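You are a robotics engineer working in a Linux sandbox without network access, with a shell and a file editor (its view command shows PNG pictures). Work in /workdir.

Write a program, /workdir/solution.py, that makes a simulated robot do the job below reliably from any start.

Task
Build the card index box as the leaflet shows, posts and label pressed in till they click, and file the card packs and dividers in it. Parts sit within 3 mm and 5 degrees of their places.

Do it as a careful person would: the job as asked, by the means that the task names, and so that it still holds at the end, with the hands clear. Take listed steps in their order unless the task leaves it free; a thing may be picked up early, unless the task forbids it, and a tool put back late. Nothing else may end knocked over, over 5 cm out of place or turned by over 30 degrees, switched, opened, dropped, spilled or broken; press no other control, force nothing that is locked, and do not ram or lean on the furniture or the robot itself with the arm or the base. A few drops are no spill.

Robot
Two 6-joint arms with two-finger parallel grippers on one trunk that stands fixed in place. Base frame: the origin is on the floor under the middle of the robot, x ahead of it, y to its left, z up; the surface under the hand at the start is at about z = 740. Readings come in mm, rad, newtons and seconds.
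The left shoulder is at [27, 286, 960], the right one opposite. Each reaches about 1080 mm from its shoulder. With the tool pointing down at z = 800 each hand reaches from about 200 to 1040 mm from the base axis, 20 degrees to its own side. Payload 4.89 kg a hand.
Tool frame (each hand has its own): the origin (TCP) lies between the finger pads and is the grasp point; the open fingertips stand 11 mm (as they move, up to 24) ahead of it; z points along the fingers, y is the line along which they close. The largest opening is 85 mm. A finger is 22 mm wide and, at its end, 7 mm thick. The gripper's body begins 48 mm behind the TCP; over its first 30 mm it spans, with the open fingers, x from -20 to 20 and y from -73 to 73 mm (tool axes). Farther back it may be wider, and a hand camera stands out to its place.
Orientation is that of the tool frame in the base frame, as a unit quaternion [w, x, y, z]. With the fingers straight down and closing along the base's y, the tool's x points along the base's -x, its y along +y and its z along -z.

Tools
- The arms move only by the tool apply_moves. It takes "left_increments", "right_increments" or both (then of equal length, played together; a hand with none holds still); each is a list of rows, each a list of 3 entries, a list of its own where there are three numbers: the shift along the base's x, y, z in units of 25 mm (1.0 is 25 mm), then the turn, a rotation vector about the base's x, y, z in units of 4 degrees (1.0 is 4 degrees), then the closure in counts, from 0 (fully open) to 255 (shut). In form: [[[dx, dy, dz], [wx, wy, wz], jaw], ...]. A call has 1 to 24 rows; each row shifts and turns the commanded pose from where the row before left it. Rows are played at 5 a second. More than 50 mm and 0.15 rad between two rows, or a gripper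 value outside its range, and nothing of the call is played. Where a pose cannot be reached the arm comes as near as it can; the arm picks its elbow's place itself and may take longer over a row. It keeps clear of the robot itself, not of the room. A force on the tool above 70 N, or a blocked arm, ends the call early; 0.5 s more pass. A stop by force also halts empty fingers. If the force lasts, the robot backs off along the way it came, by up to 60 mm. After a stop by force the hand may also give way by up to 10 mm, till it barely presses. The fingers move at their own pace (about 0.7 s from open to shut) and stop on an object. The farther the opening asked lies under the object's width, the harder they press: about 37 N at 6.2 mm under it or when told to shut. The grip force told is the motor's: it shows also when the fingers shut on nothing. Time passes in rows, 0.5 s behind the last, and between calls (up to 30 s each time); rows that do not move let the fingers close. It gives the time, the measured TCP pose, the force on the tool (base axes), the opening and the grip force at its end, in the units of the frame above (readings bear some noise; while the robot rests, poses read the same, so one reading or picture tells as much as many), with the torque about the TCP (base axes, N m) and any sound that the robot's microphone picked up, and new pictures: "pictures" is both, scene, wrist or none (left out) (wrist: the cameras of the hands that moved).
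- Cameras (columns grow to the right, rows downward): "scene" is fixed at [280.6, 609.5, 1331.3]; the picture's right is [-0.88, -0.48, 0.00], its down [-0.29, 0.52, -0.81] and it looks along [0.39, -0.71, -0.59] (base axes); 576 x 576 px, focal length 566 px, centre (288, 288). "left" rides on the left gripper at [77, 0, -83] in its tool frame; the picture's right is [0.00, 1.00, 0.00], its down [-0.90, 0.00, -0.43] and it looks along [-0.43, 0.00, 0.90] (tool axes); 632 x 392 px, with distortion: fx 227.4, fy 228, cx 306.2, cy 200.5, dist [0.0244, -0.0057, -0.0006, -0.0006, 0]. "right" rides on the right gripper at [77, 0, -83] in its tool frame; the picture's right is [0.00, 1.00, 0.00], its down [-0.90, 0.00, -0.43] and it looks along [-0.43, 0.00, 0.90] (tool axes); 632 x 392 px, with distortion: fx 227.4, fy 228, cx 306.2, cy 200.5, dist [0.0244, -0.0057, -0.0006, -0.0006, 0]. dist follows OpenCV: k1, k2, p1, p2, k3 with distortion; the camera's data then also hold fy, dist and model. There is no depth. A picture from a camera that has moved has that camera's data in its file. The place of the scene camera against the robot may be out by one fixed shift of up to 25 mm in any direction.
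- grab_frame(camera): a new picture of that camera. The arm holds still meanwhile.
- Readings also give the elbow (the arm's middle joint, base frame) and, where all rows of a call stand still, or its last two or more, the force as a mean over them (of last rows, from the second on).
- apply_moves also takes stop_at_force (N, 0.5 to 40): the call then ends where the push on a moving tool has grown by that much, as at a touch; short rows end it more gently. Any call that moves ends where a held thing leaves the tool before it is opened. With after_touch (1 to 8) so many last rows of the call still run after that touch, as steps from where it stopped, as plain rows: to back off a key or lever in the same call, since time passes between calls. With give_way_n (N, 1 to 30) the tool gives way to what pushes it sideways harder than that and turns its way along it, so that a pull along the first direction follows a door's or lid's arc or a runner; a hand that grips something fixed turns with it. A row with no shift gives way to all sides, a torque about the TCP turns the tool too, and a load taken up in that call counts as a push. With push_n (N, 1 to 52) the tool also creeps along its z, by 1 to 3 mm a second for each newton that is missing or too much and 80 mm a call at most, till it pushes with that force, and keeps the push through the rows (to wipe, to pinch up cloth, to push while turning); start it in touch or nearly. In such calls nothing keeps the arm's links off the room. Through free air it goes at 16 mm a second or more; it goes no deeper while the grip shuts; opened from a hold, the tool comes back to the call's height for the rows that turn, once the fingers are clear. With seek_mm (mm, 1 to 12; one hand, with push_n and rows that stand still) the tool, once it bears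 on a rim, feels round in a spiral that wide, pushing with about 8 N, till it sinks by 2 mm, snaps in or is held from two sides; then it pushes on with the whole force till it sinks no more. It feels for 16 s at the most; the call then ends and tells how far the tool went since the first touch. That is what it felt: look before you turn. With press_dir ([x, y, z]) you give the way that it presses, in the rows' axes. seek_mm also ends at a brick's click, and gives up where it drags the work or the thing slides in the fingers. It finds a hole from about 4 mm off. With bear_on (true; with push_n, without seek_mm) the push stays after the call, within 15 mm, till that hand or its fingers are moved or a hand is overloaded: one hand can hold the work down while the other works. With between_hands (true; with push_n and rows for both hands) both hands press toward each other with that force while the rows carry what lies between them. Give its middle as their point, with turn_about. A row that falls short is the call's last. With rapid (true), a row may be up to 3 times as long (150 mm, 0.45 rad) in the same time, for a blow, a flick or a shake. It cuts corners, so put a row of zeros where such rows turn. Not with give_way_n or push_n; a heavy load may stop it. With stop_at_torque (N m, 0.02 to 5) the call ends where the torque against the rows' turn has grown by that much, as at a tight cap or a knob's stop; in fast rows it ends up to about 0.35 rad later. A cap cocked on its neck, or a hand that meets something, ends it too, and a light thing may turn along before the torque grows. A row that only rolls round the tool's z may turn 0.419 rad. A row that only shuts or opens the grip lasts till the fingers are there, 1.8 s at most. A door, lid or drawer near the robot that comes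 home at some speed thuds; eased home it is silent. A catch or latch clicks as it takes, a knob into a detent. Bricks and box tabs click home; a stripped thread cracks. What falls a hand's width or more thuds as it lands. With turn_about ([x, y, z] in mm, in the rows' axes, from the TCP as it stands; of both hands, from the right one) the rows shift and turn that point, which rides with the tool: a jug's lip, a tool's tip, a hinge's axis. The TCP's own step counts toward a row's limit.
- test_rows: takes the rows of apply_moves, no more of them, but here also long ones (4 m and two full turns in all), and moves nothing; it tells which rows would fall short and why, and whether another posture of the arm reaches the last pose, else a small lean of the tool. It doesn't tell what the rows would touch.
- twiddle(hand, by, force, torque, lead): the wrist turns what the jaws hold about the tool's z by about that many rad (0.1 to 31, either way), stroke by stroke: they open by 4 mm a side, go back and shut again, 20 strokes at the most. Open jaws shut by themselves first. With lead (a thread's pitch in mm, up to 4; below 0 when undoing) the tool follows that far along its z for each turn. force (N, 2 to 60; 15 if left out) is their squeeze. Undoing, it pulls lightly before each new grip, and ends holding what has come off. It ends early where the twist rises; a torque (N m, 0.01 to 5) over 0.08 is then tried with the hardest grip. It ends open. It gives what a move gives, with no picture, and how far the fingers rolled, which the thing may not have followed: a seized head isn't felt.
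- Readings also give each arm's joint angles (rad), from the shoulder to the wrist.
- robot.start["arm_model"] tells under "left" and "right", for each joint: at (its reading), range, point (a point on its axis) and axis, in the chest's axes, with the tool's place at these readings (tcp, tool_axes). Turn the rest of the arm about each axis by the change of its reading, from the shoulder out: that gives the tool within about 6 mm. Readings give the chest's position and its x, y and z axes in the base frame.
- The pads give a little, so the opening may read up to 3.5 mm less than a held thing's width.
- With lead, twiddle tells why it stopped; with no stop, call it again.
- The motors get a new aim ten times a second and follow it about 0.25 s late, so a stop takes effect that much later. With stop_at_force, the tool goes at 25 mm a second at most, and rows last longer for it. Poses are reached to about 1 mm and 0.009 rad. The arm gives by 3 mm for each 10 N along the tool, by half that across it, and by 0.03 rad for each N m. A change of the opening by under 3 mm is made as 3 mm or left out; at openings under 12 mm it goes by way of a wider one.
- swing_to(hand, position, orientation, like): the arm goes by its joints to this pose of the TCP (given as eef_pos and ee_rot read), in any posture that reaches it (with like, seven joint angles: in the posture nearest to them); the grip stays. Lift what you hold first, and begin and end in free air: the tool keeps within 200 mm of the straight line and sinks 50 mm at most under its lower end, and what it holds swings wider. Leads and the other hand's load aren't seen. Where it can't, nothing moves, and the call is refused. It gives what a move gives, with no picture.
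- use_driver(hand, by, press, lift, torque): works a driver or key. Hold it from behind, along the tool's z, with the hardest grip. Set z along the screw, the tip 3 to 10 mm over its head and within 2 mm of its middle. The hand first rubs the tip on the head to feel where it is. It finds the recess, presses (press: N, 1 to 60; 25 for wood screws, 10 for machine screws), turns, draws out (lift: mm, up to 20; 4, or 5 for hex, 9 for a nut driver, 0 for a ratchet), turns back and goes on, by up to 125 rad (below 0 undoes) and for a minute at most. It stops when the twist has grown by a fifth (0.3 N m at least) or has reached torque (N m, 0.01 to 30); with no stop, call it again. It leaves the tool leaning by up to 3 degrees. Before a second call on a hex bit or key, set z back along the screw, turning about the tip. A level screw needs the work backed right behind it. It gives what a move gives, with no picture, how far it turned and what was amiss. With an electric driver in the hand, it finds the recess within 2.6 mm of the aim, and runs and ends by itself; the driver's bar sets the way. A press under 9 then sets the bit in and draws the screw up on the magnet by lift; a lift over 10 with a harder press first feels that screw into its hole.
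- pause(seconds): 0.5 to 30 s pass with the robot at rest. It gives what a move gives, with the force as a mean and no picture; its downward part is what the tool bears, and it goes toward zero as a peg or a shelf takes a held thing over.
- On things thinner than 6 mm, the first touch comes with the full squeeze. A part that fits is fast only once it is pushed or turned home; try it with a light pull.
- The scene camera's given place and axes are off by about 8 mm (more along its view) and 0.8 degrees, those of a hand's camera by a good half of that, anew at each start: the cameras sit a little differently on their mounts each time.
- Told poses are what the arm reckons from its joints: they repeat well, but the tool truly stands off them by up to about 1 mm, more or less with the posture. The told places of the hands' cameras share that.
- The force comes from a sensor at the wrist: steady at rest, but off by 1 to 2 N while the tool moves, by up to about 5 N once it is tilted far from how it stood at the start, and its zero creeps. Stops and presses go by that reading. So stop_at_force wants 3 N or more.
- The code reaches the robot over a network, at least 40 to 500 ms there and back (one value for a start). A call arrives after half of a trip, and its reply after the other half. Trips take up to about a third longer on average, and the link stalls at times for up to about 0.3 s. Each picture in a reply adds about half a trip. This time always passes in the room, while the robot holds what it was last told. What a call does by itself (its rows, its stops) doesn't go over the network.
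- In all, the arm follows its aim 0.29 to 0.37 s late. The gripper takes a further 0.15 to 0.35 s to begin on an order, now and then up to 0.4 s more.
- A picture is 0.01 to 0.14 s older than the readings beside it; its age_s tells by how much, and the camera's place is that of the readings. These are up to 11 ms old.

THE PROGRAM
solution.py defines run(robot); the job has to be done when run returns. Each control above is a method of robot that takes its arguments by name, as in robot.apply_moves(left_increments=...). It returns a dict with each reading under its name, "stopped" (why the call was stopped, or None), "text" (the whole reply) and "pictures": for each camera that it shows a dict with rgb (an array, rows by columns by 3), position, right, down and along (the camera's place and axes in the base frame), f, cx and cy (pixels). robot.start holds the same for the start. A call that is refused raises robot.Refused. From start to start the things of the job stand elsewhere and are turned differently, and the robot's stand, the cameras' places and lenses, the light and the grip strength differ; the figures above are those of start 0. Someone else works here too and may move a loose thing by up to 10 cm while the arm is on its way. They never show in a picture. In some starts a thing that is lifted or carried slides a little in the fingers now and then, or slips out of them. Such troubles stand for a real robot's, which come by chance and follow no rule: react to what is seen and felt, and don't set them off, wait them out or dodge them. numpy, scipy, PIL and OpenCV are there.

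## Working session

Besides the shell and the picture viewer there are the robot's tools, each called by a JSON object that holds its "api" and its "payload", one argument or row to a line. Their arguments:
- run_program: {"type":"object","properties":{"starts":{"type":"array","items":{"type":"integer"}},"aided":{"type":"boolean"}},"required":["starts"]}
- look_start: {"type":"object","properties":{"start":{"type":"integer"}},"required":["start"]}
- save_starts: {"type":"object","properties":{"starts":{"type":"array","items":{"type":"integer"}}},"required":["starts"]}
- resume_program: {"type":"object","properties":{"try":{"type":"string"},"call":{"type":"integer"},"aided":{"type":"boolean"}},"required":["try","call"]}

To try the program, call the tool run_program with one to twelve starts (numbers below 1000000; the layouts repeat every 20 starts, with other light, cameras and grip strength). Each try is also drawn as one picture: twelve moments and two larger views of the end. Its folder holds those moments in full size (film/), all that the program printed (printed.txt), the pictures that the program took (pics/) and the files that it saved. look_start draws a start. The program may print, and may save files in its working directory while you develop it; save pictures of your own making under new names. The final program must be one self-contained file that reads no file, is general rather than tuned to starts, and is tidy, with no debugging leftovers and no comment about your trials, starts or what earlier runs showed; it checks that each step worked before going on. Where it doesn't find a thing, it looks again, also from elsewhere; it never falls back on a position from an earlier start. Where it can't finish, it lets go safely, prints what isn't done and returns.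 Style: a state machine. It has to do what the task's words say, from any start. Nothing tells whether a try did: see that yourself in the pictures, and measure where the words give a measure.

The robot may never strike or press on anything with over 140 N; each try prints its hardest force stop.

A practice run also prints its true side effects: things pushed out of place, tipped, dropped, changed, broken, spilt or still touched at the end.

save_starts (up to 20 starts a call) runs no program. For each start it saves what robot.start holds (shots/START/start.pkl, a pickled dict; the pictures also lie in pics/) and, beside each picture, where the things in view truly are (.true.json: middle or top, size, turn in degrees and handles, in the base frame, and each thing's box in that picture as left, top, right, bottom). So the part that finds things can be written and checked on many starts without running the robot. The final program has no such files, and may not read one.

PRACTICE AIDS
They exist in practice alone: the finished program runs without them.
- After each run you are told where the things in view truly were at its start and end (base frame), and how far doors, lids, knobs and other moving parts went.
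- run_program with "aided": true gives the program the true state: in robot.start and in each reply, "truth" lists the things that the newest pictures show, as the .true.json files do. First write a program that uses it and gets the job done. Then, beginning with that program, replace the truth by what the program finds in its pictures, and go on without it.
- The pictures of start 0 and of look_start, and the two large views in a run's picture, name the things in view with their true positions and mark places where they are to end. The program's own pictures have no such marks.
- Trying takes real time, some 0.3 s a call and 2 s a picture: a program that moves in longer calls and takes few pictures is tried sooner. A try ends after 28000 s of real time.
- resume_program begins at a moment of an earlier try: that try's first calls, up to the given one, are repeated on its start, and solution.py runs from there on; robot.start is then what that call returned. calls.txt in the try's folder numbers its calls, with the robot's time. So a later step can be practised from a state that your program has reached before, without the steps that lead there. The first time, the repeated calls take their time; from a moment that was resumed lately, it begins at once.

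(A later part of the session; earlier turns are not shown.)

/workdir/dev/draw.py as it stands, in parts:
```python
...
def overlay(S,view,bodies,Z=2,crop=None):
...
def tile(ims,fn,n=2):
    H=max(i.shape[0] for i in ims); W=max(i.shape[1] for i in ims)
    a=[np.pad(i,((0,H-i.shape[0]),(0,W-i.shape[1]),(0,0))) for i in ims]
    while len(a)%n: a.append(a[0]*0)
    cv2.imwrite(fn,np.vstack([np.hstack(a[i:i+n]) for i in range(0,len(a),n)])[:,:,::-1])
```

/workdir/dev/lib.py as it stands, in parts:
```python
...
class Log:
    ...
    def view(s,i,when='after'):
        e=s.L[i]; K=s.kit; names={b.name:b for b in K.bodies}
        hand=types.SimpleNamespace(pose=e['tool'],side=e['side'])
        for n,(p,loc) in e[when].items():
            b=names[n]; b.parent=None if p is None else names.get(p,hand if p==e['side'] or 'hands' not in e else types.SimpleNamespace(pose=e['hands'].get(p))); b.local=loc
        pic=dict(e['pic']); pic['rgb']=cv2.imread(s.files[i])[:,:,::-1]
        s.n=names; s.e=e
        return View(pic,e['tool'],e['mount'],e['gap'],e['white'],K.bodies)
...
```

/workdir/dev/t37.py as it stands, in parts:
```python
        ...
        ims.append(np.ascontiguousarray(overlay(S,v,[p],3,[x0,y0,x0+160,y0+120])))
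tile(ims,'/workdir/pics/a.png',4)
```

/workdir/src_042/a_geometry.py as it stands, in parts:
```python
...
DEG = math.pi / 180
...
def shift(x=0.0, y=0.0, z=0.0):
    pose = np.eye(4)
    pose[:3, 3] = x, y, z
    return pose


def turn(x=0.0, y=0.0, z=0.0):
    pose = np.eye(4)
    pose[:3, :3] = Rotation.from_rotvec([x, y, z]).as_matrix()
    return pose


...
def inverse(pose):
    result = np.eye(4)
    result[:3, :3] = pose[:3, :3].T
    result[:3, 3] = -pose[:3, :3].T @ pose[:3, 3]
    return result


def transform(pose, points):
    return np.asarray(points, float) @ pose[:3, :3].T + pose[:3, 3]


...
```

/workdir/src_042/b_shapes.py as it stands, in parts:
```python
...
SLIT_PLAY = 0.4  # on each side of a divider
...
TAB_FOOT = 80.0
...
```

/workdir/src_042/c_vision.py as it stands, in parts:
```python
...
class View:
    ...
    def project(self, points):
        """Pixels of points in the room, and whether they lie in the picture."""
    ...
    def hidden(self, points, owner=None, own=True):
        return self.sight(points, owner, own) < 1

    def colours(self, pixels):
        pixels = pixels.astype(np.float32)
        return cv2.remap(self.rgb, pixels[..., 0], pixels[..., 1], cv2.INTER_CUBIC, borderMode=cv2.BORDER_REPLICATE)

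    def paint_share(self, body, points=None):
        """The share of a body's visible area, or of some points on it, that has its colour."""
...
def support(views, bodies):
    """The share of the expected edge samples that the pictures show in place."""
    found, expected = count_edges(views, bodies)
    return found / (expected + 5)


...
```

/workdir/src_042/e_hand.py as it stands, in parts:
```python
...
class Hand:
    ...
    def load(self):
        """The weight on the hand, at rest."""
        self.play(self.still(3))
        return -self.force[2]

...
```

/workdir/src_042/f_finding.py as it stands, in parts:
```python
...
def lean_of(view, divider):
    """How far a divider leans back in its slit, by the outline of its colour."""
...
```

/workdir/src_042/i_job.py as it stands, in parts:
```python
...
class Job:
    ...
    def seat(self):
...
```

View /workdir/runs/043_start201/film.png

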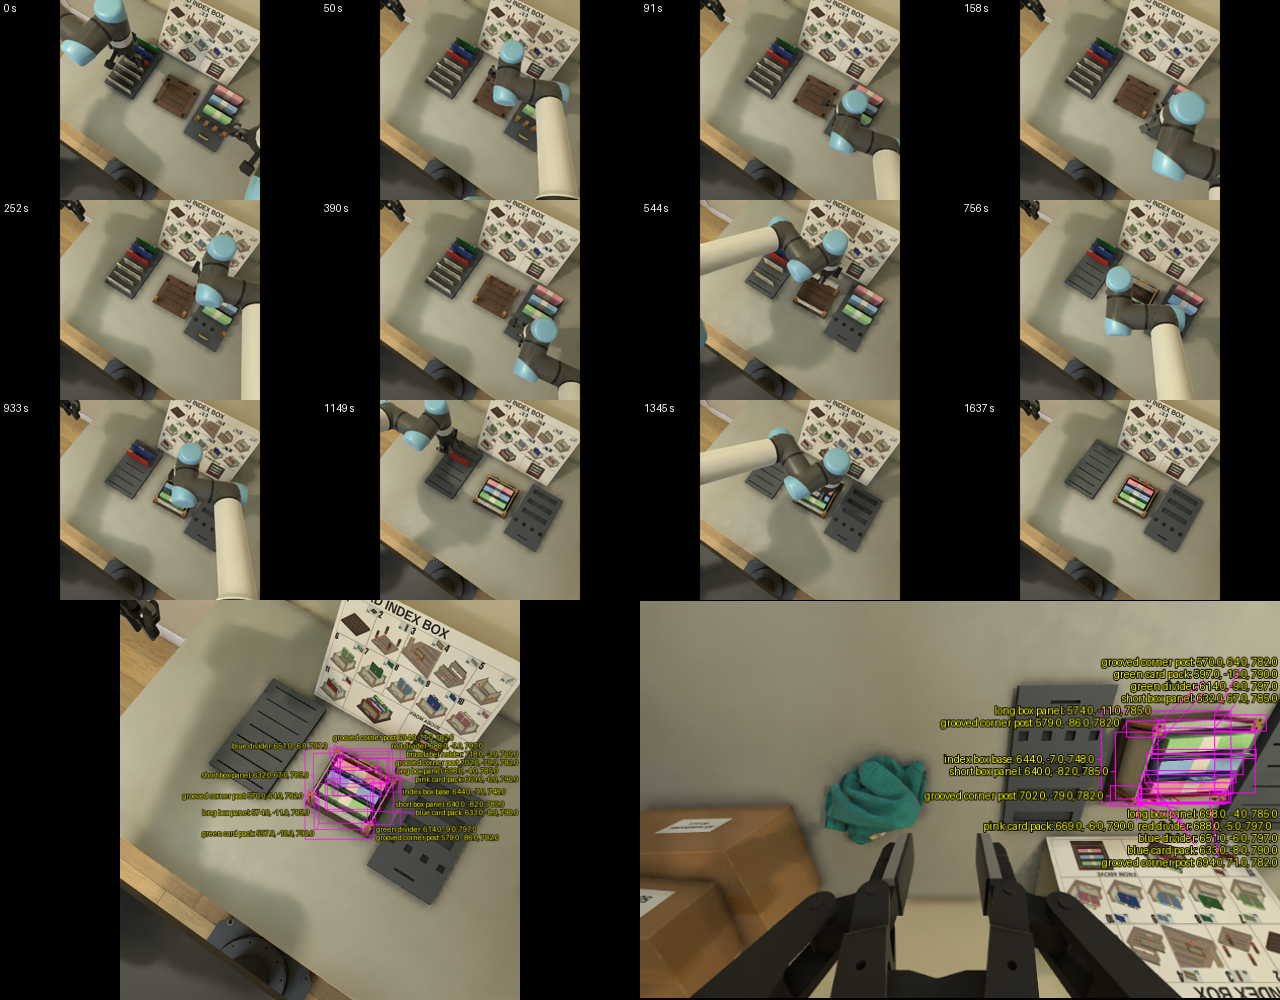

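```bash
cd /workdir; awk '/^REVIEW/{f=1} f' runs/037_start209/trace.txt | grep -v "fit base" | sed -n 1,125p | cut -c1-165; awk '/^REVIEW/{f=1} f' runs/037_start209/trace.txt | grep "fit base\|lean" | awk '/lean/{print p; print} {p=$0}' | cut -c1-90 | head -90
```

```text
REVIEW red divider @498
CHECK blue divider @498
   #499 t1158 l 7  [573.9 -33.2 901.1] e [-1.1  -1.05  0.22] F [-1.3 -1.  -1. ] T [ 0.14 -0.12  0.03] gap 28.2 0.0  
   #500 t1159 l 1  [573.9 -33.  900.9] e [-1.1  -0.85  0.02] F [-1.1 -1.6 -0.8] T [ 0.22 -0.11  0.02] gap 28.2 0.0  
    look 84
    lean blue divider 0.00 sup 0.81 
  -> off seat [0. 0. 0. 0. 0. 0.]
STRAIGHTEN blue divider @500
   #501 t1163 l 7  [628.4  -5.4 880.9] e [-0.73 -0.57  0.06] F [-0.7 -1.3 -0.1] T [ 0.2  -0.06  0.03] gap 28.2 0.1  
   #502 t1165 l 8  [628.4  -5.4 881. ] e [-0.73 -0.57  0.16] F [-0.7 -1.5 -0.2] T [ 0.23 -0.07  0.02] gap 28.2 0.0  
   #503 t1166 l 1  [628.4  -5.4 881. ] e [-0.73 -0.57  0.16] F [-0.4 -1.1 -0.2] T [ 0.18 -0.03  0.03] gap 28.2 0.0  
    look 85
    lean blue divider 0.00 sup 0.85 
NEXT_STEP blue divider @503
REVIEW blue divider @503
CHECK green divider @503
   #504 t1170 l 7  [610.5 -38.1 901.5] e [-0.1  -1.28  0.62] F [-1.2 -2.  -0.1] T [ 0.3  -0.14  0.01] gap 28.2 0.0  
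   #505 t1171 l 1  [610.4 -38.1 901.1] e [-0.2  -1.28  0.22] F [-1.3 -2.2 -0.6] T [ 0.33 -0.15  0.01] gap 28.2 0.0  
    look 86
    lean green divider 4.25 sup 0.81 
  -> off seat [0. 0. 0. 0. 0. 0.]
STRAIGHTEN green divider @505
   #506 t1175 l 7  [658.  -51.8 880.5] e [-0.56 -0.51 -0.35] F [-1.6 -1.  -1.4] T [ 0.16 -0.2   0.02] gap 28.2 0.0  
   #507 t1177 l 8  [658.  -51.8 880.7] e [-0.56 -0.51 -0.15] F [-1.7 -1.1 -0.9] T [ 0.17 -0.21  0.01] gap 28.2 0.1  
   #508 t1178 l 1  [658.  -51.8 880.7] e [-0.56 -0.51 -0.15] F [-1.4 -1.3 -1.1] T [ 0.19 -0.17  0.02] gap 28.2 0.1  
    look 87
    lean green divider 4.50 sup 0.72 
   #509 t1181 l 5 {'stop_at_force': 6} [658.1 -51.8 856.4] e [-0.47 -0.23  0.53] F [-1.5 -1.1 -1.1] T [ 0.18 -0.19  0.02] gap 28.2 0.2  
   #510 t1184 l 4  [657.8 -52.4 855.7] e [-0.77 -0.83 -0.17] F [-1.4 -1.3 -1.4] T [ 0.19 -0.16  0.02] gap 6.1 0.1  
   #511 t1185 l 2  [657.8 -52.4 855.8] e [-0.77 -0.83 -0.07] F [-1.1 -1.  -1.3] T [ 0.14 -0.13  0.03] gap 6.1 0.0  
   #512 t1186 l 1  [658.1 -51.6 856. ] e [-1.24 -0.86  0.07] F [-0.9 -1.6 -1.2] T [ 0.22 -0.11  0.02] gap 6.1 0.0  
   #513 t1187 l 1  [658.1 -51.6 856. ] e [-1.24 -0.86  0.07] F [-1.1 -1.4 -0.9] T [ 0.21 -0.11  0.02] gap 6.1 0.0  
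   #514 t1189 l 1  [658.1 -51.6 856.1] e [-1.24 -0.86  0.17] F [-1.7 -1.1 -1.3] T [ 0.17 -0.2   0.02] gap 6.1 0.0  
   #515 t1190 l 1  [658.2 -51.6 856.1] e [-1.14 -0.86  0.17] F [-1.7 -1.3 -0.8] T [ 0.2  -0.21  0.02] gap 6.1 0.1  
   #516 t1191 l 1  [658.1 -51.6 856.1] e [-1.24 -0.86  0.17] F [-1.4 -1.3 -1. ] T [ 0.2  -0.17  0.01] gap 6.1 0.2  
   #517 t1192 l 1  [658.1 -51.6 856.1] e [-1.24 -0.86  0.17] F [-1.2 -1.  -0.8] T [ 0.16 -0.14  0.01] gap 6.1 0.0  
   #518 t1193 l 1  [658.1 -51.6 856.1] e [-1.24 -0.86  0.17] F [-1.1 -1.2 -1.1] T [ 0.18 -0.13  0.03] gap 6.1 0.2  
   #519 t1195 l 1  [658.1 -51.6 856.2] e [-1.24 -0.86  0.27] F [-1.5 -1.2 -1.1] T [ 0.18 -0.19  0.03] gap 6.4 0.0  
   #520 t1196 l 1  [658.1 -51.6 856.2] e [-1.24 -0.86  0.27] F [-1.1 -1.4 -1. ] T [ 0.19 -0.14  0.04] gap 6.4 0.7  
   #521 t1197 l 1  [658.2 -51.6 856.2] e [-1.14 -0.86  0.27] F [-1.2 -1.9 -1.2] T [ 0.26 -0.15  0.06] gap 6.7 1.5  
   #522 t1203 l 23  [658.3 -51.6 856.3] e [-1.04 -0.86  0.37] F [-1.1 -1.1 -2.2] T [ 0.16 -0.13  0.02] gap 6.1 0.0  
   #523 t1205 l 4  [658.2 -51.6 856.4] e [-1.14 -0.86  0.47] F [-0.8 -1.2 -2.3] T [ 0.18 -0.08  0.02] gap 16.0 0.0  
   #524 t1207 l 4  [658.6 -51.5 876.4] e [-0.74 -0.76  0.47] F [-0.9 -1.3 -2.3] T [ 0.2  -0.1  -0.01] gap 16.0 0.1  
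STRAIGHTEN green divider @524
   #525 t1208 l 1  [657.9 -52.4 881. ] e [-0.67 -0.83  0.13] F [-0.2 -1.5 -1.5] T [0.22 0.   0.02] gap 28.2 0.0  
   #526 t1211 l 8  [657.9 -52.4 881. ] e [-0.67 -0.83  0.13] F [-0.1 -1.6 -1.3] T [0.25 0.01 0.01] gap 28.2 0.1  
   #527 t1212 l 1  [657.9 -52.4 881. ] e [-0.67 -0.83  0.13] F [ 0.  -1.9 -1.6] T [0.3  0.04 0.  ] gap 28.2 0.1  
    look 88
    lean green divider -3.00 sup 0.82 
   #528 t1215 l 6 {'stop_at_force': 6} [657.9 -52.4 855.7] e [-0.74 -0.78 -0.16] F [-1.4 -1.  -1.1] T [ 0.16 -0.18  0.01] gap 28.2 0.2  
   #529 t1218 l 4  [658.  -52.4 855.8] e [-0.64 -0.78 -0.06] F [-1.3 -1.2 -1.2] T [ 0.18 -0.16  0.01] gap 6.1 0.0  
   #530 t1219 l 2  [658.  -52.4 855.8] e [-0.64 -0.78 -0.06] F [-0.8 -0.8 -1.2] T [ 0.13 -0.07  0.01] gap 6.1 0.1  
   #531 t1220 l 1  [658.  -52.4 855.8] e [-0.64 -0.78 -0.06] F [-0.4 -0.7 -1.4] T [ 0.1  -0.02  0.  ] gap 6.1 0.0  
   #532 t1221 l 1  [658.  -52.4 855.8] e [-0.64 -0.78 -0.06] F [-0.6 -1.4 -1. ] T [ 0.21 -0.05  0.  ] gap 6.1 0.0  
   #533 t1223 l 1  [658.  -52.4 855.9] e [-0.64 -0.78  0.04] F [-1.1 -1.3 -1. ] T [ 0.2  -0.12  0.  ] gap 6.1 0.0  
   #534 t1224 l 1  [658.  -52.4 855.9] e [-0.64 -0.78  0.04] F [-0.8 -1.7 -1.3] T [ 0.23 -0.08  0.  ] gap 6.1 0.0  
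   #535 t1225 l 1  [658.  -52.4 855.9] e [-0.64 -0.78  0.04] F [-0.9 -2.  -1.7] T [ 0.29 -0.1   0.01] gap 6.1 0.0  
   #536 t1226 l 1  [658.  -52.4 855.9] e [-0.64 -0.78  0.04] F [-0.6 -2.  -1.5] T [ 0.3  -0.07  0.01] gap 6.1 0.0  
   #537 t1227 l 1  [658.  -52.4 856. ] e [-0.64 -0.78  0.14] F [-1.5 -2.3 -1.1] T [ 0.33 -0.19  0.01] gap 6.1 0.0  
   #538 t1229 l 1  [658.  -52.4 856. ] e [-0.64 -0.78  0.14] F [-1.1 -1.9 -1.4] T [ 0.29 -0.14  0.03] gap 6.4 0.4  
   #539 t1230 l 1  [658.  -52.4 856. ] e [-0.64 -0.78  0.14] F [-0.7 -1.5 -1.8] T [ 0.22 -0.08  0.04] gap 6.4 1.3  
   #540 t1235 l 23  [658.  -52.3 856.1] e [-0.64 -0.68  0.24] F [-1.4 -1.7 -1.1] T [ 0.27 -0.16  0.02] gap 6.1 0.2  
   #541 t1238 l 4  [658.  -52.3 856.1] e [-0.64 -0.68  0.24] F [-1.2 -2.  -1.1] T [ 0.29 -0.13  0.02] gap 16.0 0.1  
   #542 t1240 l 4  [658.1 -52.5 875.9] e [-0.54 -0.88  0.04] F [-1.5 -1.2 -2.1] T [ 0.19 -0.18  0.  ] gap 16.0 0.1  
STRAIGHTEN green divider @542
   #543 t1242 l 1  [658.2 -52.5 881. ] e [-0.44 -0.88  0.14] F [-2.1 -1.2 -2. ] T [ 0.17 -0.27 -0.01] gap 28.2 0.1  
   #544 t1244 l 8  [658.2 -52.5 881. ] e [-0.44 -0.88  0.14] F [-2.3 -1.1 -2. ] T [ 0.16 -0.3   0.  ] gap 28.2 0.0  
   #545 t1245 l 1  [658.2 -52.5 881. ] e [-0.44 -0.88  0.14] F [-2.1 -1.1 -1.7] T [ 0.17 -0.28  0.  ] gap 28.2 0.0  
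    look 89
    lean green divider 0.00 sup 0.60 
NEXT_STEP green divider @545
REVIEW green divider @545
CHECK red divider @545
   #546 t1249 l 9  [538.6 -28.1 900.7] e [-0.43 -0.65 -0.18] F [-1.7 -1.6 -1.7] T [ 0.23 -0.21  0.03] gap 28.2 0.1  
   #547 t1250 l 1  [538.6 -28.1 900.7] e [-0.43 -0.65 -0.18] F [-1.8 -1.7 -1.9] T [ 0.24 -0.23  0.03] gap 28.2 0.0  
    look 90
    lean red divider 3.25 sup 0.47 
  -> off seat [0. 0. 0. 0. 0. 0.]
STRAIGHTEN red divider @547
   #548 t1254 l 9  [599.2  41.1 880.5] e [ 0.05 -0.99 -0.34] F [-1.2 -1.3 -0.9] T [ 0.2  -0.15  0.01] gap 28.2 0.1  
   #549 t1257 l 8  [598.9  41.6 881. ] e [-0.25 -0.49  0.16] F [-1.6 -1.7 -1.6] T [ 0.26 -0.2   0.  ] gap 28.2 0.0  
   #550 t1258 l 1  [598.9  41.6 881. ] e [-0.25 -0.49  0.16] F [-1.7 -1.6 -1.6] T [ 0.24 -0.23  0.01] gap 28.2 0.0  
    look 91
    lean red divider 3.50 sup 0.66 
   #551 t1261 l 6 {'stop_at_force': 6} [598.8  41.3 854.7] e [-0.41 -0.7  -1.18] F [-1.5 -0.8 -1.7] T [ 0.13 -0.19  0.01] gap 28.2 0.0  
   #552 t1263 l 4  [598.8  41.3 854.8] e [-0.41 -0.7  -1.08] F [-1.3 -0.6 -1.4] T [ 0.12 -0.16  0.01] gap 6.1 0.1  
   #553 t1265 l 2  [598.8  41.3 854.8] e [-0.41 -0.7  -1.08] F [-1.3 -1.5 -1.4] T [ 0.21 -0.15  0.02] gap 6.1 0.0  
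   #554 t1266 l 1  [599.5  42.5 856. ] e [-0.12 -0.2  -0.97] F [-1.  -1.3 -1.5] T [ 0.2  -0.11  0.02] gap 6.1 0.1  
   #555 t1267 l 1  [599.5  42.5 855.9] e [-0.12 -0.2  -1.07] F [-0.9 -1.2 -1.4] T [ 0.19 -0.09  0.01] gap 6.1 0.0  
   #556 t1268 l 1  [599.5  42.5 856. ] e [-0.12 -0.2  -0.97] F [-0.9 -1.5 -1.5] T [ 0.23 -0.1   0.01] gap 6.1 0.0  
   #557 t1270 l 1  [599.5  42.5 856. ] e [-0.12 -0.2  -0.97] F [-1.2 -1.8 -1. ] T [ 0.27 -0.16  0.02] gap 6.1 0.0  
   #558 t1271 l 1  [599.5  42.5 856. ] e [-0.12 -0.2  -0.97] F [-1.2 -1.3 -1.4] T [ 0.2  -0.15  0.01] gap 6.1 0.0  
   #559 t1272 l 1  [599.4  42.5 856. ] e [-0.22 -0.2  -0.97] F [-1.7 -0.8 -0.8] T [ 0.13 -0.21  0.02] gap 6.1 0.0  
   #560 t1273 l 1  [599.4  42.5 856. ] e [-0.22 -0.2  -0.97] F [-1.3 -1.3 -1.3] T [ 0.19 -0.15  0.03] gap 6.1 0.4  
   #561 t1274 l 1  [599.4  42.5 856. ] e [-0.22 -0.2  -0.97] F [-1.1 -1.1 -1.5] T [ 0.16 -0.14  0.03] gap 6.1 0.7  
   #562 t1276 l 1  [599.4  42.5 856. ] e [-0.22 -0.2  -0.97] F [-0.9 -1.3 -0.7] T [ 0.21 -0.12  0.05] gap 6.4 0.9  
   #563 t1281 l 23  [599.4  42.6 856.1] e [-0.22 -0.1  -0.87] F [-1.4 -1.5 -1.4] T [ 0.24 -0.17  0.  ] gap 6.1 0.1  
   #564 t1283 l 4  [599.4  42.6 856.1] e [-0.22 -0.1  -0.87] F [-1.8 -1.1 -1.4] T [ 0.18 -0.23  0.01] gap 16.0 0.2  
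   #565 t1285 l 4  [599.4  42.4 876.1] e [-0.22 -0.3  -0.87] F [-1.5 -1.  -1.7] T [ 0.16 -0.17  0.01] gap 16.0 0.1  
STRAIGHTEN red divider @565
   #566 t1287 l 1  [598.8  41.4 880.3] e [-0.41 -0.6  -0.58] F [-1.1 -1.  -1.8] T [ 0.15 -0.12  0.02] gap 28.2 0.0  
   #567 t1290 l 8  [598.8  41.4 880.3] e [-0.41 -0.6  -0.58] F [-1.2 -0.8 -1.9] T [ 0.12 -0.12  0.01] gap 28.2 0.1  
   #568 t1291 l 1  [598.9  41.4 880.3] e [-0.31 -0.6  -0.58] F [-1.  -1.  -1.7] T [ 0.16 -0.11  0.01] gap 28.2 0.1  
    look 92
    lean red divider 4.25 sup 0.86 
   #569 t1294 l 5 {'stop_at_force': 6} [598.7  41.1 855.7] e [-0.57 -1.19 -0.19] F [-1.2 -0.6 -0.8] T [ 0.1  -0.13  0.03] gap 28.2 0.1  
   #570 t1296 l 4  [598.8  41.1 855.8] e [-0.47 -1.19 -0.09] F [-1.1 -1.1 -1. ] T [ 0.17 -0.13  0.03] gap 6.1 0.0  
   #571 t1298 l 2  [598.7  41.1 855.8] e [-0.57 -1.19 -0.09] F [-0.8 -1.3 -0.8] T [ 0.19 -0.08  0.02] gap 6.1 0.0  
   #572 t1299 l 1  [599.2  42.1 855.9] e [-0.65 -1.38 -0.07] F [-1.1 -1.9 -1.3] T [ 0.28 -0.13  0.02] gap 6.1 0.1  
   #573 t1300 l 1  [599.1  42.1 855.9] e [-0.75 -1.38 -0.07] F [-1.3 -1.3 -1.4] T [ 0.2  -0.14  0.01] gap 6.1 0.1  
   #574 t1301 l 1  [599.1  42.1 855.9] e [-0.75 -1.38 -0.07] F [-1.6 -1.2 -1. ] T [ 0.19 -0.19  0.02] gap 6.1 0.1  
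   #575 t1302 l 1  [599.1  42.1 855.9] e [-0.75 -1.38 -0.07] F [-1.6 -1.2 -0.9] T [ 0.18 -0.19  0.03] gap 6.1 0.1  
   #576 t1304 l 1  [599.1  42.1 855.9] e [-0.75 -1.38 -0.07] F [-1.8 -2.  -1.4] T [ 0.3  -0.23  0.03] gap 6.1 0.1  
   #577 t1305 l 1  [599.1  42.1 855.9] e [-0.75 -1.38 -0.07] F [-1.1 -1.9 -0.9] T [ 0.29 -0.14  0.03] gap 6.1 0.0  
   #578 t1306 l 1  [599.1  42.1 855.9] e [-0.75 -1.38 -0.07] F [-1.9 -1.8 -0.9] T [ 0.26 -0.23  0.03] gap 6.1 0.0  
   #579 t1307 l 1  [599.1  42.1 856. ] e [-0.75 -1.38  0.03] F [-1.8 -1.8 -1.1] T [ 0.26 -0.22  0.03] gap 6.1 0.3  
   #580 t1308 l 1  [599.   42.1 856. ] e [-0.85 -1.38  0.03] F [-1.  -1.5 -1.5] T [ 0.22 -0.11  0.04] gap 6.4 0.8  
   #581 t1314 l 23  [599.   42.2 856. ] e [-0.85 -1.28  0.03] F [-1.4 -1.6 -1.4] T [ 0.24 -0.17  0.01] gap 6.1 0.0  
   #582 t1316 l 4  [599.   42.1 856. ] e [-0.85 -1.38  0.03] F [-1.6 -1.5 -1.3] T [ 0.23 -0.2   0.01] gap 16.0 0.0  
   #583 t1318 l 4  [599.2  42.3 875.6] e [-0.65 -1.18 -0.37] F [-1.9 -0.9 -2.2] T [ 0.15 -0.25  0.01] gap 16.0 0.0  
STRAIGHTEN red divider @583
   #584 t1320 l 1  [598.7  41.6 880.6] e [-0.57 -0.69 -0.29] F [-1.3 -0.7 -1.1] T [ 0.12 -0.15  0.  ] gap 28.2 0.0  
   #585 t1322 l 8  [598.7  41.6 880.6] e [-0.57 -0.69 -0.29] F [-1.6 -0.9 -0.9] T [ 0.15 -0.2   0.  ] gap 28.2 0.1  
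   #586 t1324 l 1  [598.7  41.6 880.6] e [-0.57 -0.69 -0.29] F [-1.5 -1.1 -1. ] T [ 0.18 -0.19  0.  ] gap 28.2 0.0  
    look 93
      fit base 9 sup 0.80 [ 0.37 -0.16 -0.09  0.01  0.   -0.17]
    lean blue divider 0.00 sup 0.81 
      fit base 9 sup 0.65 [-0.72 -0.29 -0.06  0.01 -0.    0.04]
    lean blue divider 0.00 sup 0.85 
      fit base 9 sup 0.74 [ 0.54 -0.08 -0.08  0.01  0.   -0.07]
    lean green divider 4.25 sup 0.81 
      fit base 9 sup 0.72 [ 0.34 -0.05 -0.07  0.   -0.    0.12]
    lean green divider 4.50 sup 0.72 
      fit base 9 sup 0.72 [ 0.03  0.09 -0.07  0.    0.   -0.01]
    lean green divider -3.00 sup 0.82 
      fit base 9 sup 0.73 [-0.2  -0.1  -0.05  0.    0.    0.02]
    lean green divider 0.00 sup 0.60 
      fit base 9 sup 0.78 [-0.27  0.11 -0.09  0.01  0.   -0.16]
    lean red divider 3.25 sup 0.47 
      fit base 9 sup 0.73 [-0.12  0.3  -0.04  0.    0.    0.34]
    lean red divider 3.50 sup 0.66 
      fit base 9 sup 0.72 [-0.07 -0.01 -0.03  0.    0.   -0.01]
    lean red divider 4.25 sup 0.86 
      fit base 9 sup 0.75 [ 0.01  0.05 -0.04  0.    0.    0.02]
    lean red divider 0.75 sup 0.43 
      fit base 9 sup 0.76 [ 0.56 -0.16 -0.1   0.01  0.   -0.13]
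    lean blue divider 0.00 sup 0.82 
      fit base 9 sup 0.67 [-0.92 -0.16 -0.04  0.01  0.    0.01]
    lean blue divider 0.00 sup 0.82 
      fit base 9 sup 0.75 [ 0.8   0.11 -0.08  0.01  0.   -0.04]
    lean green divider -4.50 sup 0.88 
      fit base 9 sup 0.66 [ 0.22 -0.34 -0.05  0.   -0.    0.08]
    lean green divider -4.50 sup 0.77 
      fit base 9 sup 0.76 [-0.03  0.19 -0.05  0.    0.   -0.02]
    lean green divider 0.00 sup 0.55 
      fit base 9 sup 0.86 [-0.19  0.24 -0.06  0.01  0.   -0.01]
    lean red divider -0.25 sup 0.59 
      fit base 9 sup 0.71 [-0.24  0.16 -0.05  0.    0.    0.24]
    lean red divider -6.00 sup 0.70 
      fit base 9 sup 0.74 [-0.32 -0.02 -0.04  0.   -0.   -0.13]
    lean red divider -0.25 sup 0.83 
      fit base 9 sup 0.74 [ 0.56 -0.11 -0.1   0.01  0.   -0.13]
    lean blue divider 0.00 sup 0.86 
      fit base 9 sup 0.64 [-0.61  0.07 -0.05  0.01  0.    0.05]
    lean blue divider 0.00 sup 0.87 
      fit base 9 sup 0.73 [ 0.52 -0.37 -0.08  0.01  0.   -0.07]
    lean green divider -4.50 sup 0.90 
      fit base 9 sup 0.69 [ 0.4   0.17 -0.05  0.    0.    0.12]
    lean green divider -4.50 sup 0.80 
      fit base 9 sup 0.76 [ 0.04 -0.39 -0.05  0.    0.   -0.06]
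    lean green divider 0.00 sup 0.57 
      fit base 9 sup 0.83 [-0.36  0.69 -0.08  0.01  0.   -0.05]
    lean red divider -0.25 sup 0.65 
      fit base 9 sup 0.73 [-0.13  0.03 -0.04  0.    0.    0.5 ]
    lean red divider -6.00 sup 0.62 
      fit base 9 sup 0.68 [ 0.09 -0.13 -0.04  0.    0.   -0.17]
    lean red divider -0.25 sup 0.89 
      fit base 9 sup 0.78 [ 0.32  0.24 -0.09  0.01  0.   -0.19]
    lean blue divider 0.00 sup 0.77 
      fit base 9 sup 0.64 [-0.71 -0.32 -0.04  0.01  0.    0.01]
    lean blue divider 0.00 sup 0.87 
      fit base 9 sup 0.77 [ 0.7  -0.05 -0.07  0.01  0.   -0.06]
    lean green divider -4.50 sup 0.90 
      fit base 9 sup 0.65 [ 0.15 -0.25 -0.06  0.   -0.    0.11]
    lean green divider -4.50 sup 0.78 
      fit base 9 sup 0.75 [ 0.04  0.11 -0.05  0.    0.   -0.03]
    lean green divider 0.00 sup 0.60 
      fit base 9 sup 0.81 [-0.53  0.13 -0.08  0.01  0.   -0.07]
    lean red divider -0.25 sup 0.69 
      fit base 9 sup 0.70 [-0.09  0.24 -0.06  0.    0.    0.27]
    lean red divider -6.00 sup 0.70 
      fit base 9 sup 0.71 [ 0.08  0.08 -0.03  0.    0.    0.06]
    lean red divider 4.25 sup 0.84 
      fit base 9 sup 0.76 [-0.16  0.11 -0.05  0.   -0.   -0.09]
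    lean red divider -6.50 sup 0.76 
      fit base 9 sup 0.75 [ 0.26 -0.14 -0.04  0.   -0.    0.06]
    lean red divider 0.00 sup 0.87 
      fit base 9 sup 0.73 [ 0.5   0.11 -0.12  0.01  0.   -0.15]
    lean blue divider 0.00 sup 0.82 
      fit base 9 sup 0.66 [-0.94 -0.54 -0.04  0.01  0.   -0.02]
    lean blue divider 0.00 sup 0.85 
      fit base 9 sup 0.77 [ 0.69  0.3  -0.07  0.01  0.   -0.06]
    lean green divider -4.50 sup 0.88 
      fit base 9 sup 0.66 [ 0.28 -0.42 -0.06  0.    0.    0.11]
    lean green divider -4.75 sup 0.69 
      fit base 9 sup 0.84 [-0.03  0.05 -0.04  0.    0.   -0.05]
    lean green divider 0.75 sup 0.70 
      fit base 9 sup 0.85 [-0.21  0.43 -0.08  0.01  0.   -0.  ]
    lean red divider -6.25 sup 0.72 
      fit base 9 sup 0.73 [-0.4  -0.06 -0.05  0.    0.    0.05]
    lean red divider -6.50 sup 0.80 
      fit base 9 sup 0.72 [ 0.05  0.12 -0.04  0.    0.    0.16]
    lean red divider -0.25 sup 0.89 
      fit base 9 sup 0.82 [ 0.75 -0.13 -0.07  0.01  0.   -0.25]
    lean blue divider 0.00 sup 0.76 
```

```bash
cd /workdir/dev; python3 - <<'E'
from lib import *
g=Log('037_start209')
for i in range(84,len(g.L)):
    e=g.L[i]; v=g.view(i); d=g.n[e['part']]
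    print(i,e['state'],e['part'],'%.2f'%(lean_of(v,d)/DEG),end=' | ')
    print(' '.join('%s %.1f (%.2f)'%(n[0],lean_of(v,g.n[n+' divider'])/DEG,support([v],[g.n[n+' divider']])) for n in ('green','blue','red')), e['tool'][:3,3])
E
```

```text
84 check blue divider 0.00 | g 4.5 (0.73) b 0.0 (0.81) r 2.2 (0.81) [574.49 -32.24 901.02]
85 straighten blue divider 0.00 | g 4.0 (0.55) b 0.0 (0.85) r 0.8 (0.60) [628.87  -4.76 880.64]
86 check green divider 4.25 | g 4.2 (0.81) b 0.0 (0.73) r 6.2 (0.76) [610.87 -37.08 900.99]
87 straighten green divider 4.50 | g 4.5 (0.72) b 0.2 (0.50) r 2.8 (0.71) [658.5  -50.99 880.65]
88 straighten green divider -3.00 | g -3.0 (0.82) b 0.2 (0.56) r 3.0 (0.75) [658.49 -51.76 881.08]
89 straighten green divider 0.00 | g 0.0 (0.60) b 0.0 (0.49) r 3.2 (0.71) [658.71 -51.56 880.9 ]
90 check red divider 3.25 | g 0.0 (0.90) b 0.0 (0.83) r 3.2 (0.47) [538.65 -27.53 900.6 ]
91 straighten red divider 3.50 | g 4.2 (0.59) b -1.0 (0.77) r 3.5 (0.66) [599.21  42.16 881.4 ]
92 straighten red divider 4.25 | g 3.7 (0.67) b 1.2 (0.36) r 4.2 (0.86) [599.08  42.18 880.34]
93 straighten red divider 0.75 | g 3.7 (0.71) b 3.7 (0.46) r 0.8 (0.43) [599.08  42.2  880.69]
94 check blue divider 0.00 | g -4.8 (0.88) b 0.0 (0.82) r -2.2 (0.70) [574.8  -32.32 900.5 ]
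95 straighten blue divider 0.00 | g -3.5 (0.19) b 0.0 (0.82) r -0.2 (0.78) [628.78  -4.22 881.1 ]
96 check green divider -4.50 | g -4.5 (0.88) b 0.0 (0.66) r 6.2 (0.47) [610.39 -36.81 900.99]
97 straighten green divider -4.50 | g -4.5 (0.77) b 0.2 (0.49) r 6.2 (0.61) [658.53 -51.49 880.9 ]
98 straighten green divider 0.00 | g 0.0 (0.55) b 0.0 (0.49) r 6.2 (0.64) [658.37 -51.2  880.27]
99 check red divider -0.25 | g 0.2 (0.61) b 0.0 (0.71) r -0.2 (0.59) [538.81 -27.83 900.99]
100 straighten red divider -6.00 | g 0.0 (0.89) b -0.8 (0.74) r -6.0 (0.70) [599.12  42.23 881.09]
101 straighten red divider -0.25 | g 3.7 (0.67) b 1.2 (0.46) r -0.2 (0.83) [599.45  42.09 880.64]
102 check blue divider 0.00 | g -4.8 (0.88) b 0.0 (0.86) r -0.2 (0.90) [574.52 -31.53 900.9 ]
103 straighten blue divider 0.00 | g -5.0 (0.85) b 0.0 (0.87) r 0.0 (0.77) [629.44  -4.69 880.57]
104 check green divider -4.50 | g -4.5 (0.90) b 0.0 (0.66) r 0.5 (0.66) [609.65 -36.63 900.74]
105 straighten green divider -4.50 | g -4.5 (0.80) b 0.2 (0.45) r 6.5 (0.52) [659.08 -51.15 880.96]
106 straighten green divider 0.00 | g 0.0 (0.57) b 0.0 (0.47) r 6.2 (0.59) [658.36 -52.07 880.81]
107 check red divider -0.25 | g 0.0 (0.85) b 0.0 (0.83) r -0.2 (0.65) [538.09 -26.68 900.72]
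108 straighten red divider -6.00 | g 5.5 (0.53) b 1.2 (0.50) r -6.0 (0.62) [599.38  42.17 880.77]
109 straighten red divider -0.25 | g 3.7 (0.78) b -0.8 (0.77) r -0.2 (0.89) [599.05  41.8  880.74]
110 check blue divider 0.00 | g -4.5 (0.78) b 0.0 (0.77) r -2.2 (0.70) [574.97 -32.52 901.27]
111 straighten blue divider 0.00 | g -3.5 (0.30) b 0.0 (0.87) r 0.0 (0.77) [628.82  -4.45 880.34]
112 check green divider -4.50 | g -4.5 (0.90) b -4.0 (0.55) r 0.5 (0.69) [610.3  -36.67 901.15]
113 straighten green divider -4.50 | g -4.5 (0.78) b 0.2 (0.55) r 6.5 (0.48) [658.97 -51.45 880.77]
114 straighten green divider 0.00 | g 0.0 (0.60) b 0.0 (0.45) r 6.2 (0.61) [658.1  -50.94 880.85]
115 check red divider -0.25 | g 0.0 (0.86) b 0.0 (0.83) r -0.2 (0.69) [537.93 -27.62 900.51]
116 straighten red divider -6.00 | g 3.7 (0.69) b -1.2 (0.82) r -6.0 (0.70) [598.91  42.54 880.8 ]
117 straighten red divider 4.25 | g 5.0 (0.61) b 1.5 (0.50) r 4.2 (0.84) [600.05  41.56 881.05]
118 straighten red divider -6.50 | g 3.7 (0.69) b 3.7 (0.68) r -6.5 (0.76) [599.54  42.23 880.42]
119 straighten red divider 0.00 | g 5.0 (0.59) b 3.7 (0.59) r 0.0 (0.87) [599.48  42.53 881.32]
120 check blue divider 0.00 | g -4.8 (0.88) b 0.0 (0.82) r 0.0 (0.81) [574.37 -32.53 900.4 ]
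121 straighten blue divider 0.00 | g -3.5 (0.33) b 0.0 (0.85) r -3.2 (0.61) [629.49  -4.59 881.13]
122 check green divider -4.50 | g -4.5 (0.88) b 0.0 (0.66) r 6.5 (0.26) [610.35 -36.51 900.85]
123 straighten green divider -4.75 | g -4.8 (0.69) b 0.2 (0.48) r 6.8 (0.55) [658.08 -51.31 880.65]
124 straighten green divider 0.75 | g 0.8 (0.70) b 0.2 (0.55) r -5.8 (0.58) [658.9  -51.29 880.68]
125 check red divider -6.25 | g 0.8 (0.78) b 0.0 (0.76) r -6.2 (0.72) [538.1  -27.55 900.73]
126 straighten red divider -6.50 | g 3.7 (0.65) b -1.2 (0.79) r -6.5 (0.80) [599.71  42.17 880.21]
127 straighten red divider -0.25 | g 3.7 (0.61) b -0.8 (0.71) r -0.2 (0.89) [599.27  42.28 880.97]
128 check blue divider 0.00 | g 1.0 (0.71) b 0.0 (0.76) r -0.2 (0.90) [574.51 -32.41 901.25]
129 straighten blue divider 0.00 | g -0.2 (0.92) b 0.0 (0.84) r -3.2 (0.58) [629.54  -4.82 880.62]
130 check green divider 0.75 | g 0.8 (0.81) b 0.2 (0.57) r 6.5 (0.21) [610.17 -36.94 900.7 ]
131 straighten green divider 0.75 | g 0.8 (0.66) b 0.0 (0.47) r 6.2 (0.61) [658.77 -50.56 881.25]
```

```bash
cd /workdir/dev; python3 - <<'E'
from lib import *
g=Log('037_start209'); ims=[]
for i,n in ((107,'red'),(125,'red'),(108,'red'),(109,'red'),(114,'green'),(124,'green')):
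    v=g.view(i); d=g.n[n+' divider']; lean_of(v,d)
    px=v.project(transform(d.pose,[[d.grip_x,0,85]]))[0][0].astype(int)
    x0,y0=max(px[0]-70,0),max(px[1]-70,0)
    im=np.ascontiguousarray(overlay(S,v,[d],4,(x0,y0,x0+140,y0+130))); cv2.putText(im,str(i),(5,25),0,.9,(255,255,0),2); ims.append(im)
tile(ims,'/workdir/pics/a.png',3)
E
```

```text
(no output)
```

View /workdir/pics/a.png

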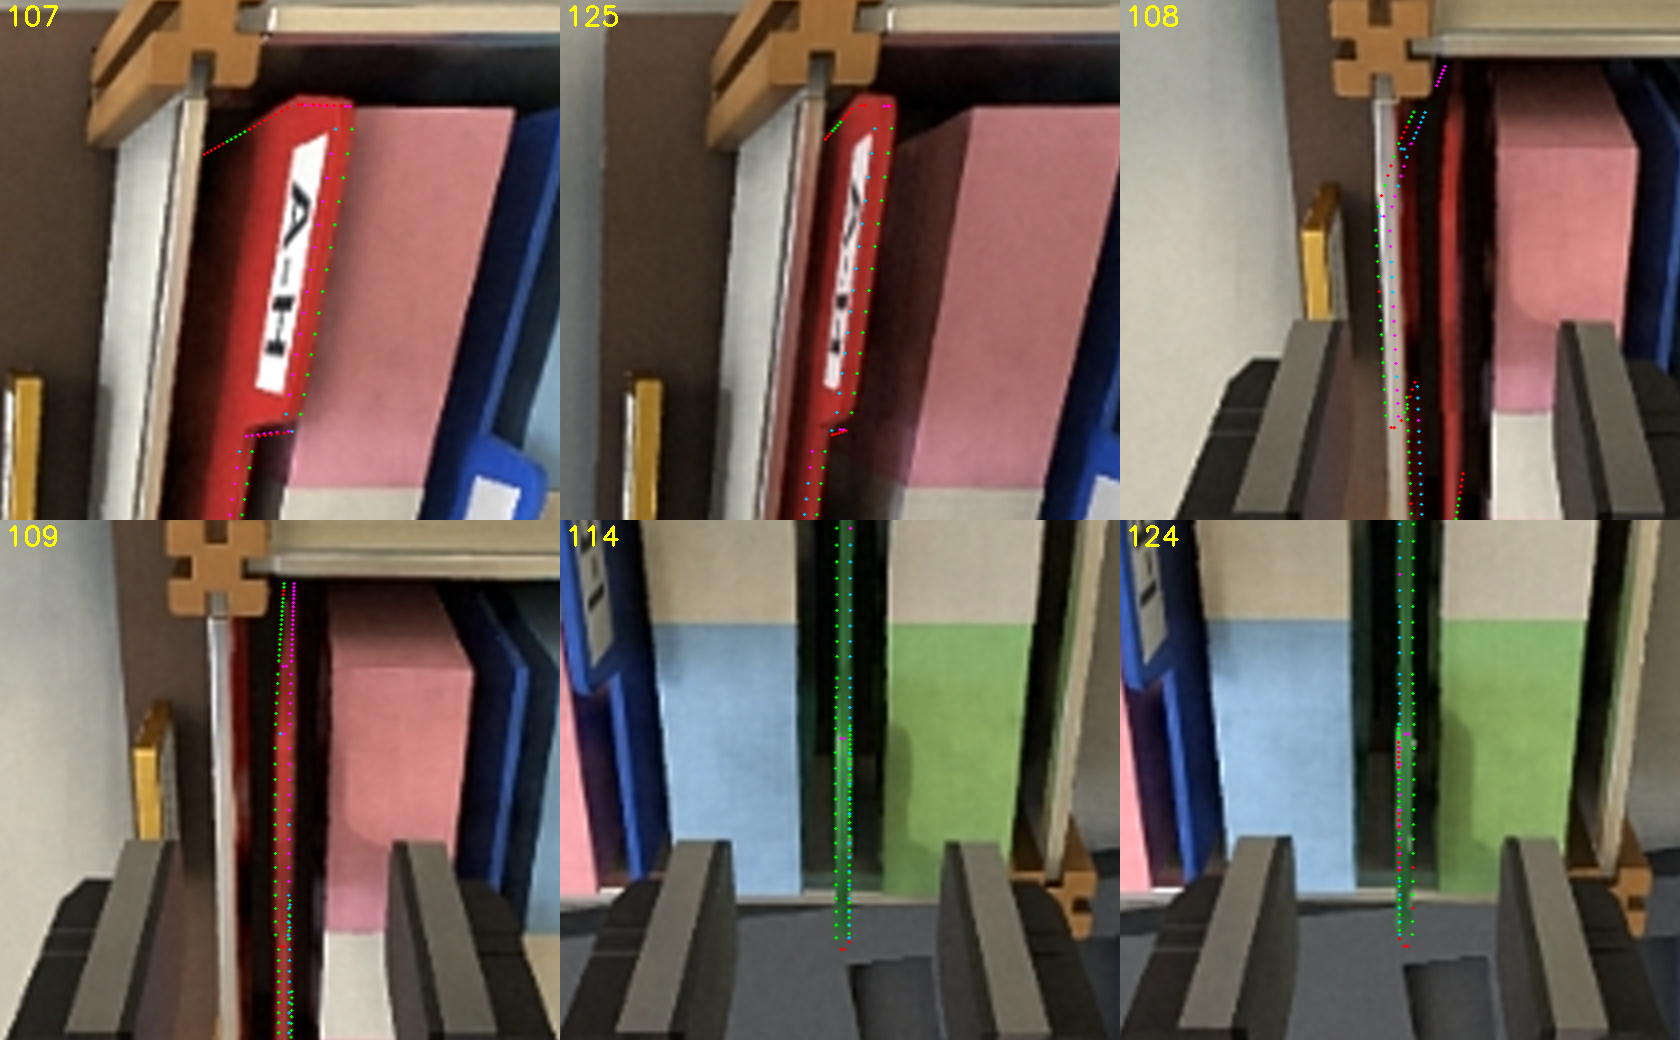

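```bash
cd /workdir/dev; cat > t42.py <<'E'
from lib import *
from multiprocessing import Pool
def curves(run):
    try: g=Log(run)
    except Exception as e: return []
    g.files=g.files[len(g.files)-len(g.L):]
    out=[]
    for i,e in enumerate(g.L):
        if e['state'] in ('check','straighten') and 'divider' in (e['part'] or ''):
            try: v=g.view(i)
            except Exception: continue
            d=g.n[e['part']]
            if d.parent is not g.kit.base: continue
            mask,rim=v.mask(d.paint),shift(z=d.kind.entry); R=[]
            top=d.shape.points[d.shape.points[:,2]>=TAB_FOOT]*[1,0,1]
            for lean in np.arange(-7,7.1,0.25)*DEG:
                d.local=d.seat@rim@shift(y=SLIT_PLAY*np.sign(lean))@turn(x=-lean)@inverse(rim)
                px,ins=v.project(transform(d.pose,top)); ins&=~v.hidden(transform(d.pose,top),d,own=False)
                lev=mask.colours(px[None,ins])[0,:,0].mean()/100 if ins.sum()>7 else 0
                R.append((support([v,mask],[d]),v.paint_share(d,top),lev))
            out.append((run,i,e['state'],e['part'],np.array(R)))
    return out
if __name__=='__main__':
    runs=[r.split('/')[-1] for r in sorted(glob.glob('/workdir/runs/0[234]*_start*')) if r.split('/')[-1][:3] in ('020','024','030','031','036','037','042')]
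    with Pool(2) as p: res=sum(p.map(curves,runs,1),[])
    pickle.dump(res,open('/tmp/leans.pkl','wb')); print(len(res))
E
time python3 t42.py; cat > t43.py <<'E'
import pickle,numpy as np
res=pickle.load(open('/tmp/leans.pkl','rb')); A=np.arange(-7,7.1,0.25)
def est(R,w,u=0): return A[(R[:,0]+w*R[:,1]+u*R[:,2]).argmax()]
for w,u in ((0,0),(0.3,0),(0.5,0),(1,0),(0,0.3),(0,0.5)):
    bad=[]
    for a,b in zip(res,res[1:]):
        if a[0]==b[0] and a[2]=='check' and b[2]=='straighten' and b[1]==a[1]+1 and abs(est(a[4],w,u)-est(b[4],w,u))>1.2: bad.append((a[0][:3]+a[0][9:],b[1],b[3][0],float(est(a[4],w,u)),float(est(b[4],w,u))))
    print(w,u,len(bad),bad)
print([(r[0][:3]+r[0][9:],r[1],r[2][0],r[3][0],float(est(r[4],0)),float(est(r[4],.5))) for r in res if abs(est(r[4],0)-est(r[4],.5))>0.8])
E
python3 t43.py
```

```text
multiprocessing.pool.RemoteTraceback: 
"""
Traceback (most recent call last):
  File "/workdir/dev/t42.py", line 9, in curves
    if e['state'] in ('check','straighten') and 'divider' in (e['part'] or ''):
       ~^^^^^^^^^
KeyError: 'state'
"""

The above exception was the direct cause of the following exception:

Traceback (most recent call last):
  File "/workdir/dev/t42.py", line 25, in <module>
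    with Pool(2) as p: res=sum(p.map(curves,runs,1),[])
                               ~~~~~^^^^^^^^^^^^^^^
KeyError: 'state'

real	2m2.269s
user	3m59.154s
sys	0m0.962s
Traceback (most recent call last):
  File "/workdir/dev/t43.py", line 2, in <module>
    res=pickle.load(open('/tmp/leans.pkl','rb')); A=np.arange(-7,7.1,0.25)
                    ~~~~^^^^^^^^^^^^^^^^^^^^^^^
FileNotFoundError: [Errno 2] No such file or directory: '/tmp/leans.pkl'
```

```bash
cd /workdir/dev; sed -i "s/e\['state'\] in/e.get('state') in/" t42.py; time python3 t42.py; python3 t43.py
```

```text
389
0 0 8 [('03615', 66, 'g', 3.75, 5.5), ('03615', 101, 'r', 0.75, -6.5), ('037203', 86, 'r', 3.75, -6.75), ('037207', 90, 'r', 0.5, 2.0), ('037209', 83, 'r', 2.5, 0.25), ('037209', 100, 'r', -0.25, -6.0), ('037209', 108, 'r', -0.25, -6.0), ('037209', 116, 'r', -0.25, -6.0)]
0.3 0 2 [('037207', 90, 'r', 0.5, 2.0), ('037209', 83, 'r', 2.5, 0.25)]
0.5 0 2 [('037207', 90, 'r', 0.5, 2.0), ('037209', 83, 'r', 2.5, 0.25)]
1 0 1 [('037209', 83, 'r', 2.5, 0.25)]
0 0.3 2 [('037207', 90, 'r', 0.5, 2.0), ('037209', 83, 'r', 2.5, 0.25)]
0 0.5 2 [('037207', 90, 'r', 0.5, 2.0), ('037209', 83, 'r', 2.5, 0.25)]
[('024100', 94, 's', 'g', -1.0, 0.0), ('031114', 102, 's', 'r', 0.0, 4.5), ('03113', 136, 's', 'r', 2.5, 1.25), ('03615', 66, 's', 'g', 5.5, 3.75), ('03615', 101, 's', 'r', -6.5, 1.0), ('0362', 62, 's', 'g', 2.25, 0.75), ('037200', 92, 's', 'r', -6.5, -0.5), ('037203', 86, 's', 'r', -6.75, 4.25), ('037203', 88, 's', 'r', -6.75, 4.25), ('037203', 89, 's', 'r', -6.75, 4.25), ('037203', 91, 's', 'r', -6.75, 0.0), ('037207', 91, 's', 'r', -6.5, 0.0), ('037209', 93, 's', 'r', 0.75, -1.0), ('037209', 100, 's', 'r', -6.0, -1.0), ('037209', 108, 's', 'r', -6.0, -1.0), ('037209', 116, 's', 'r', -6.0, -1.0)]
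real	2m2.572s
user	4m0.342s
sys	0m0.585s
```

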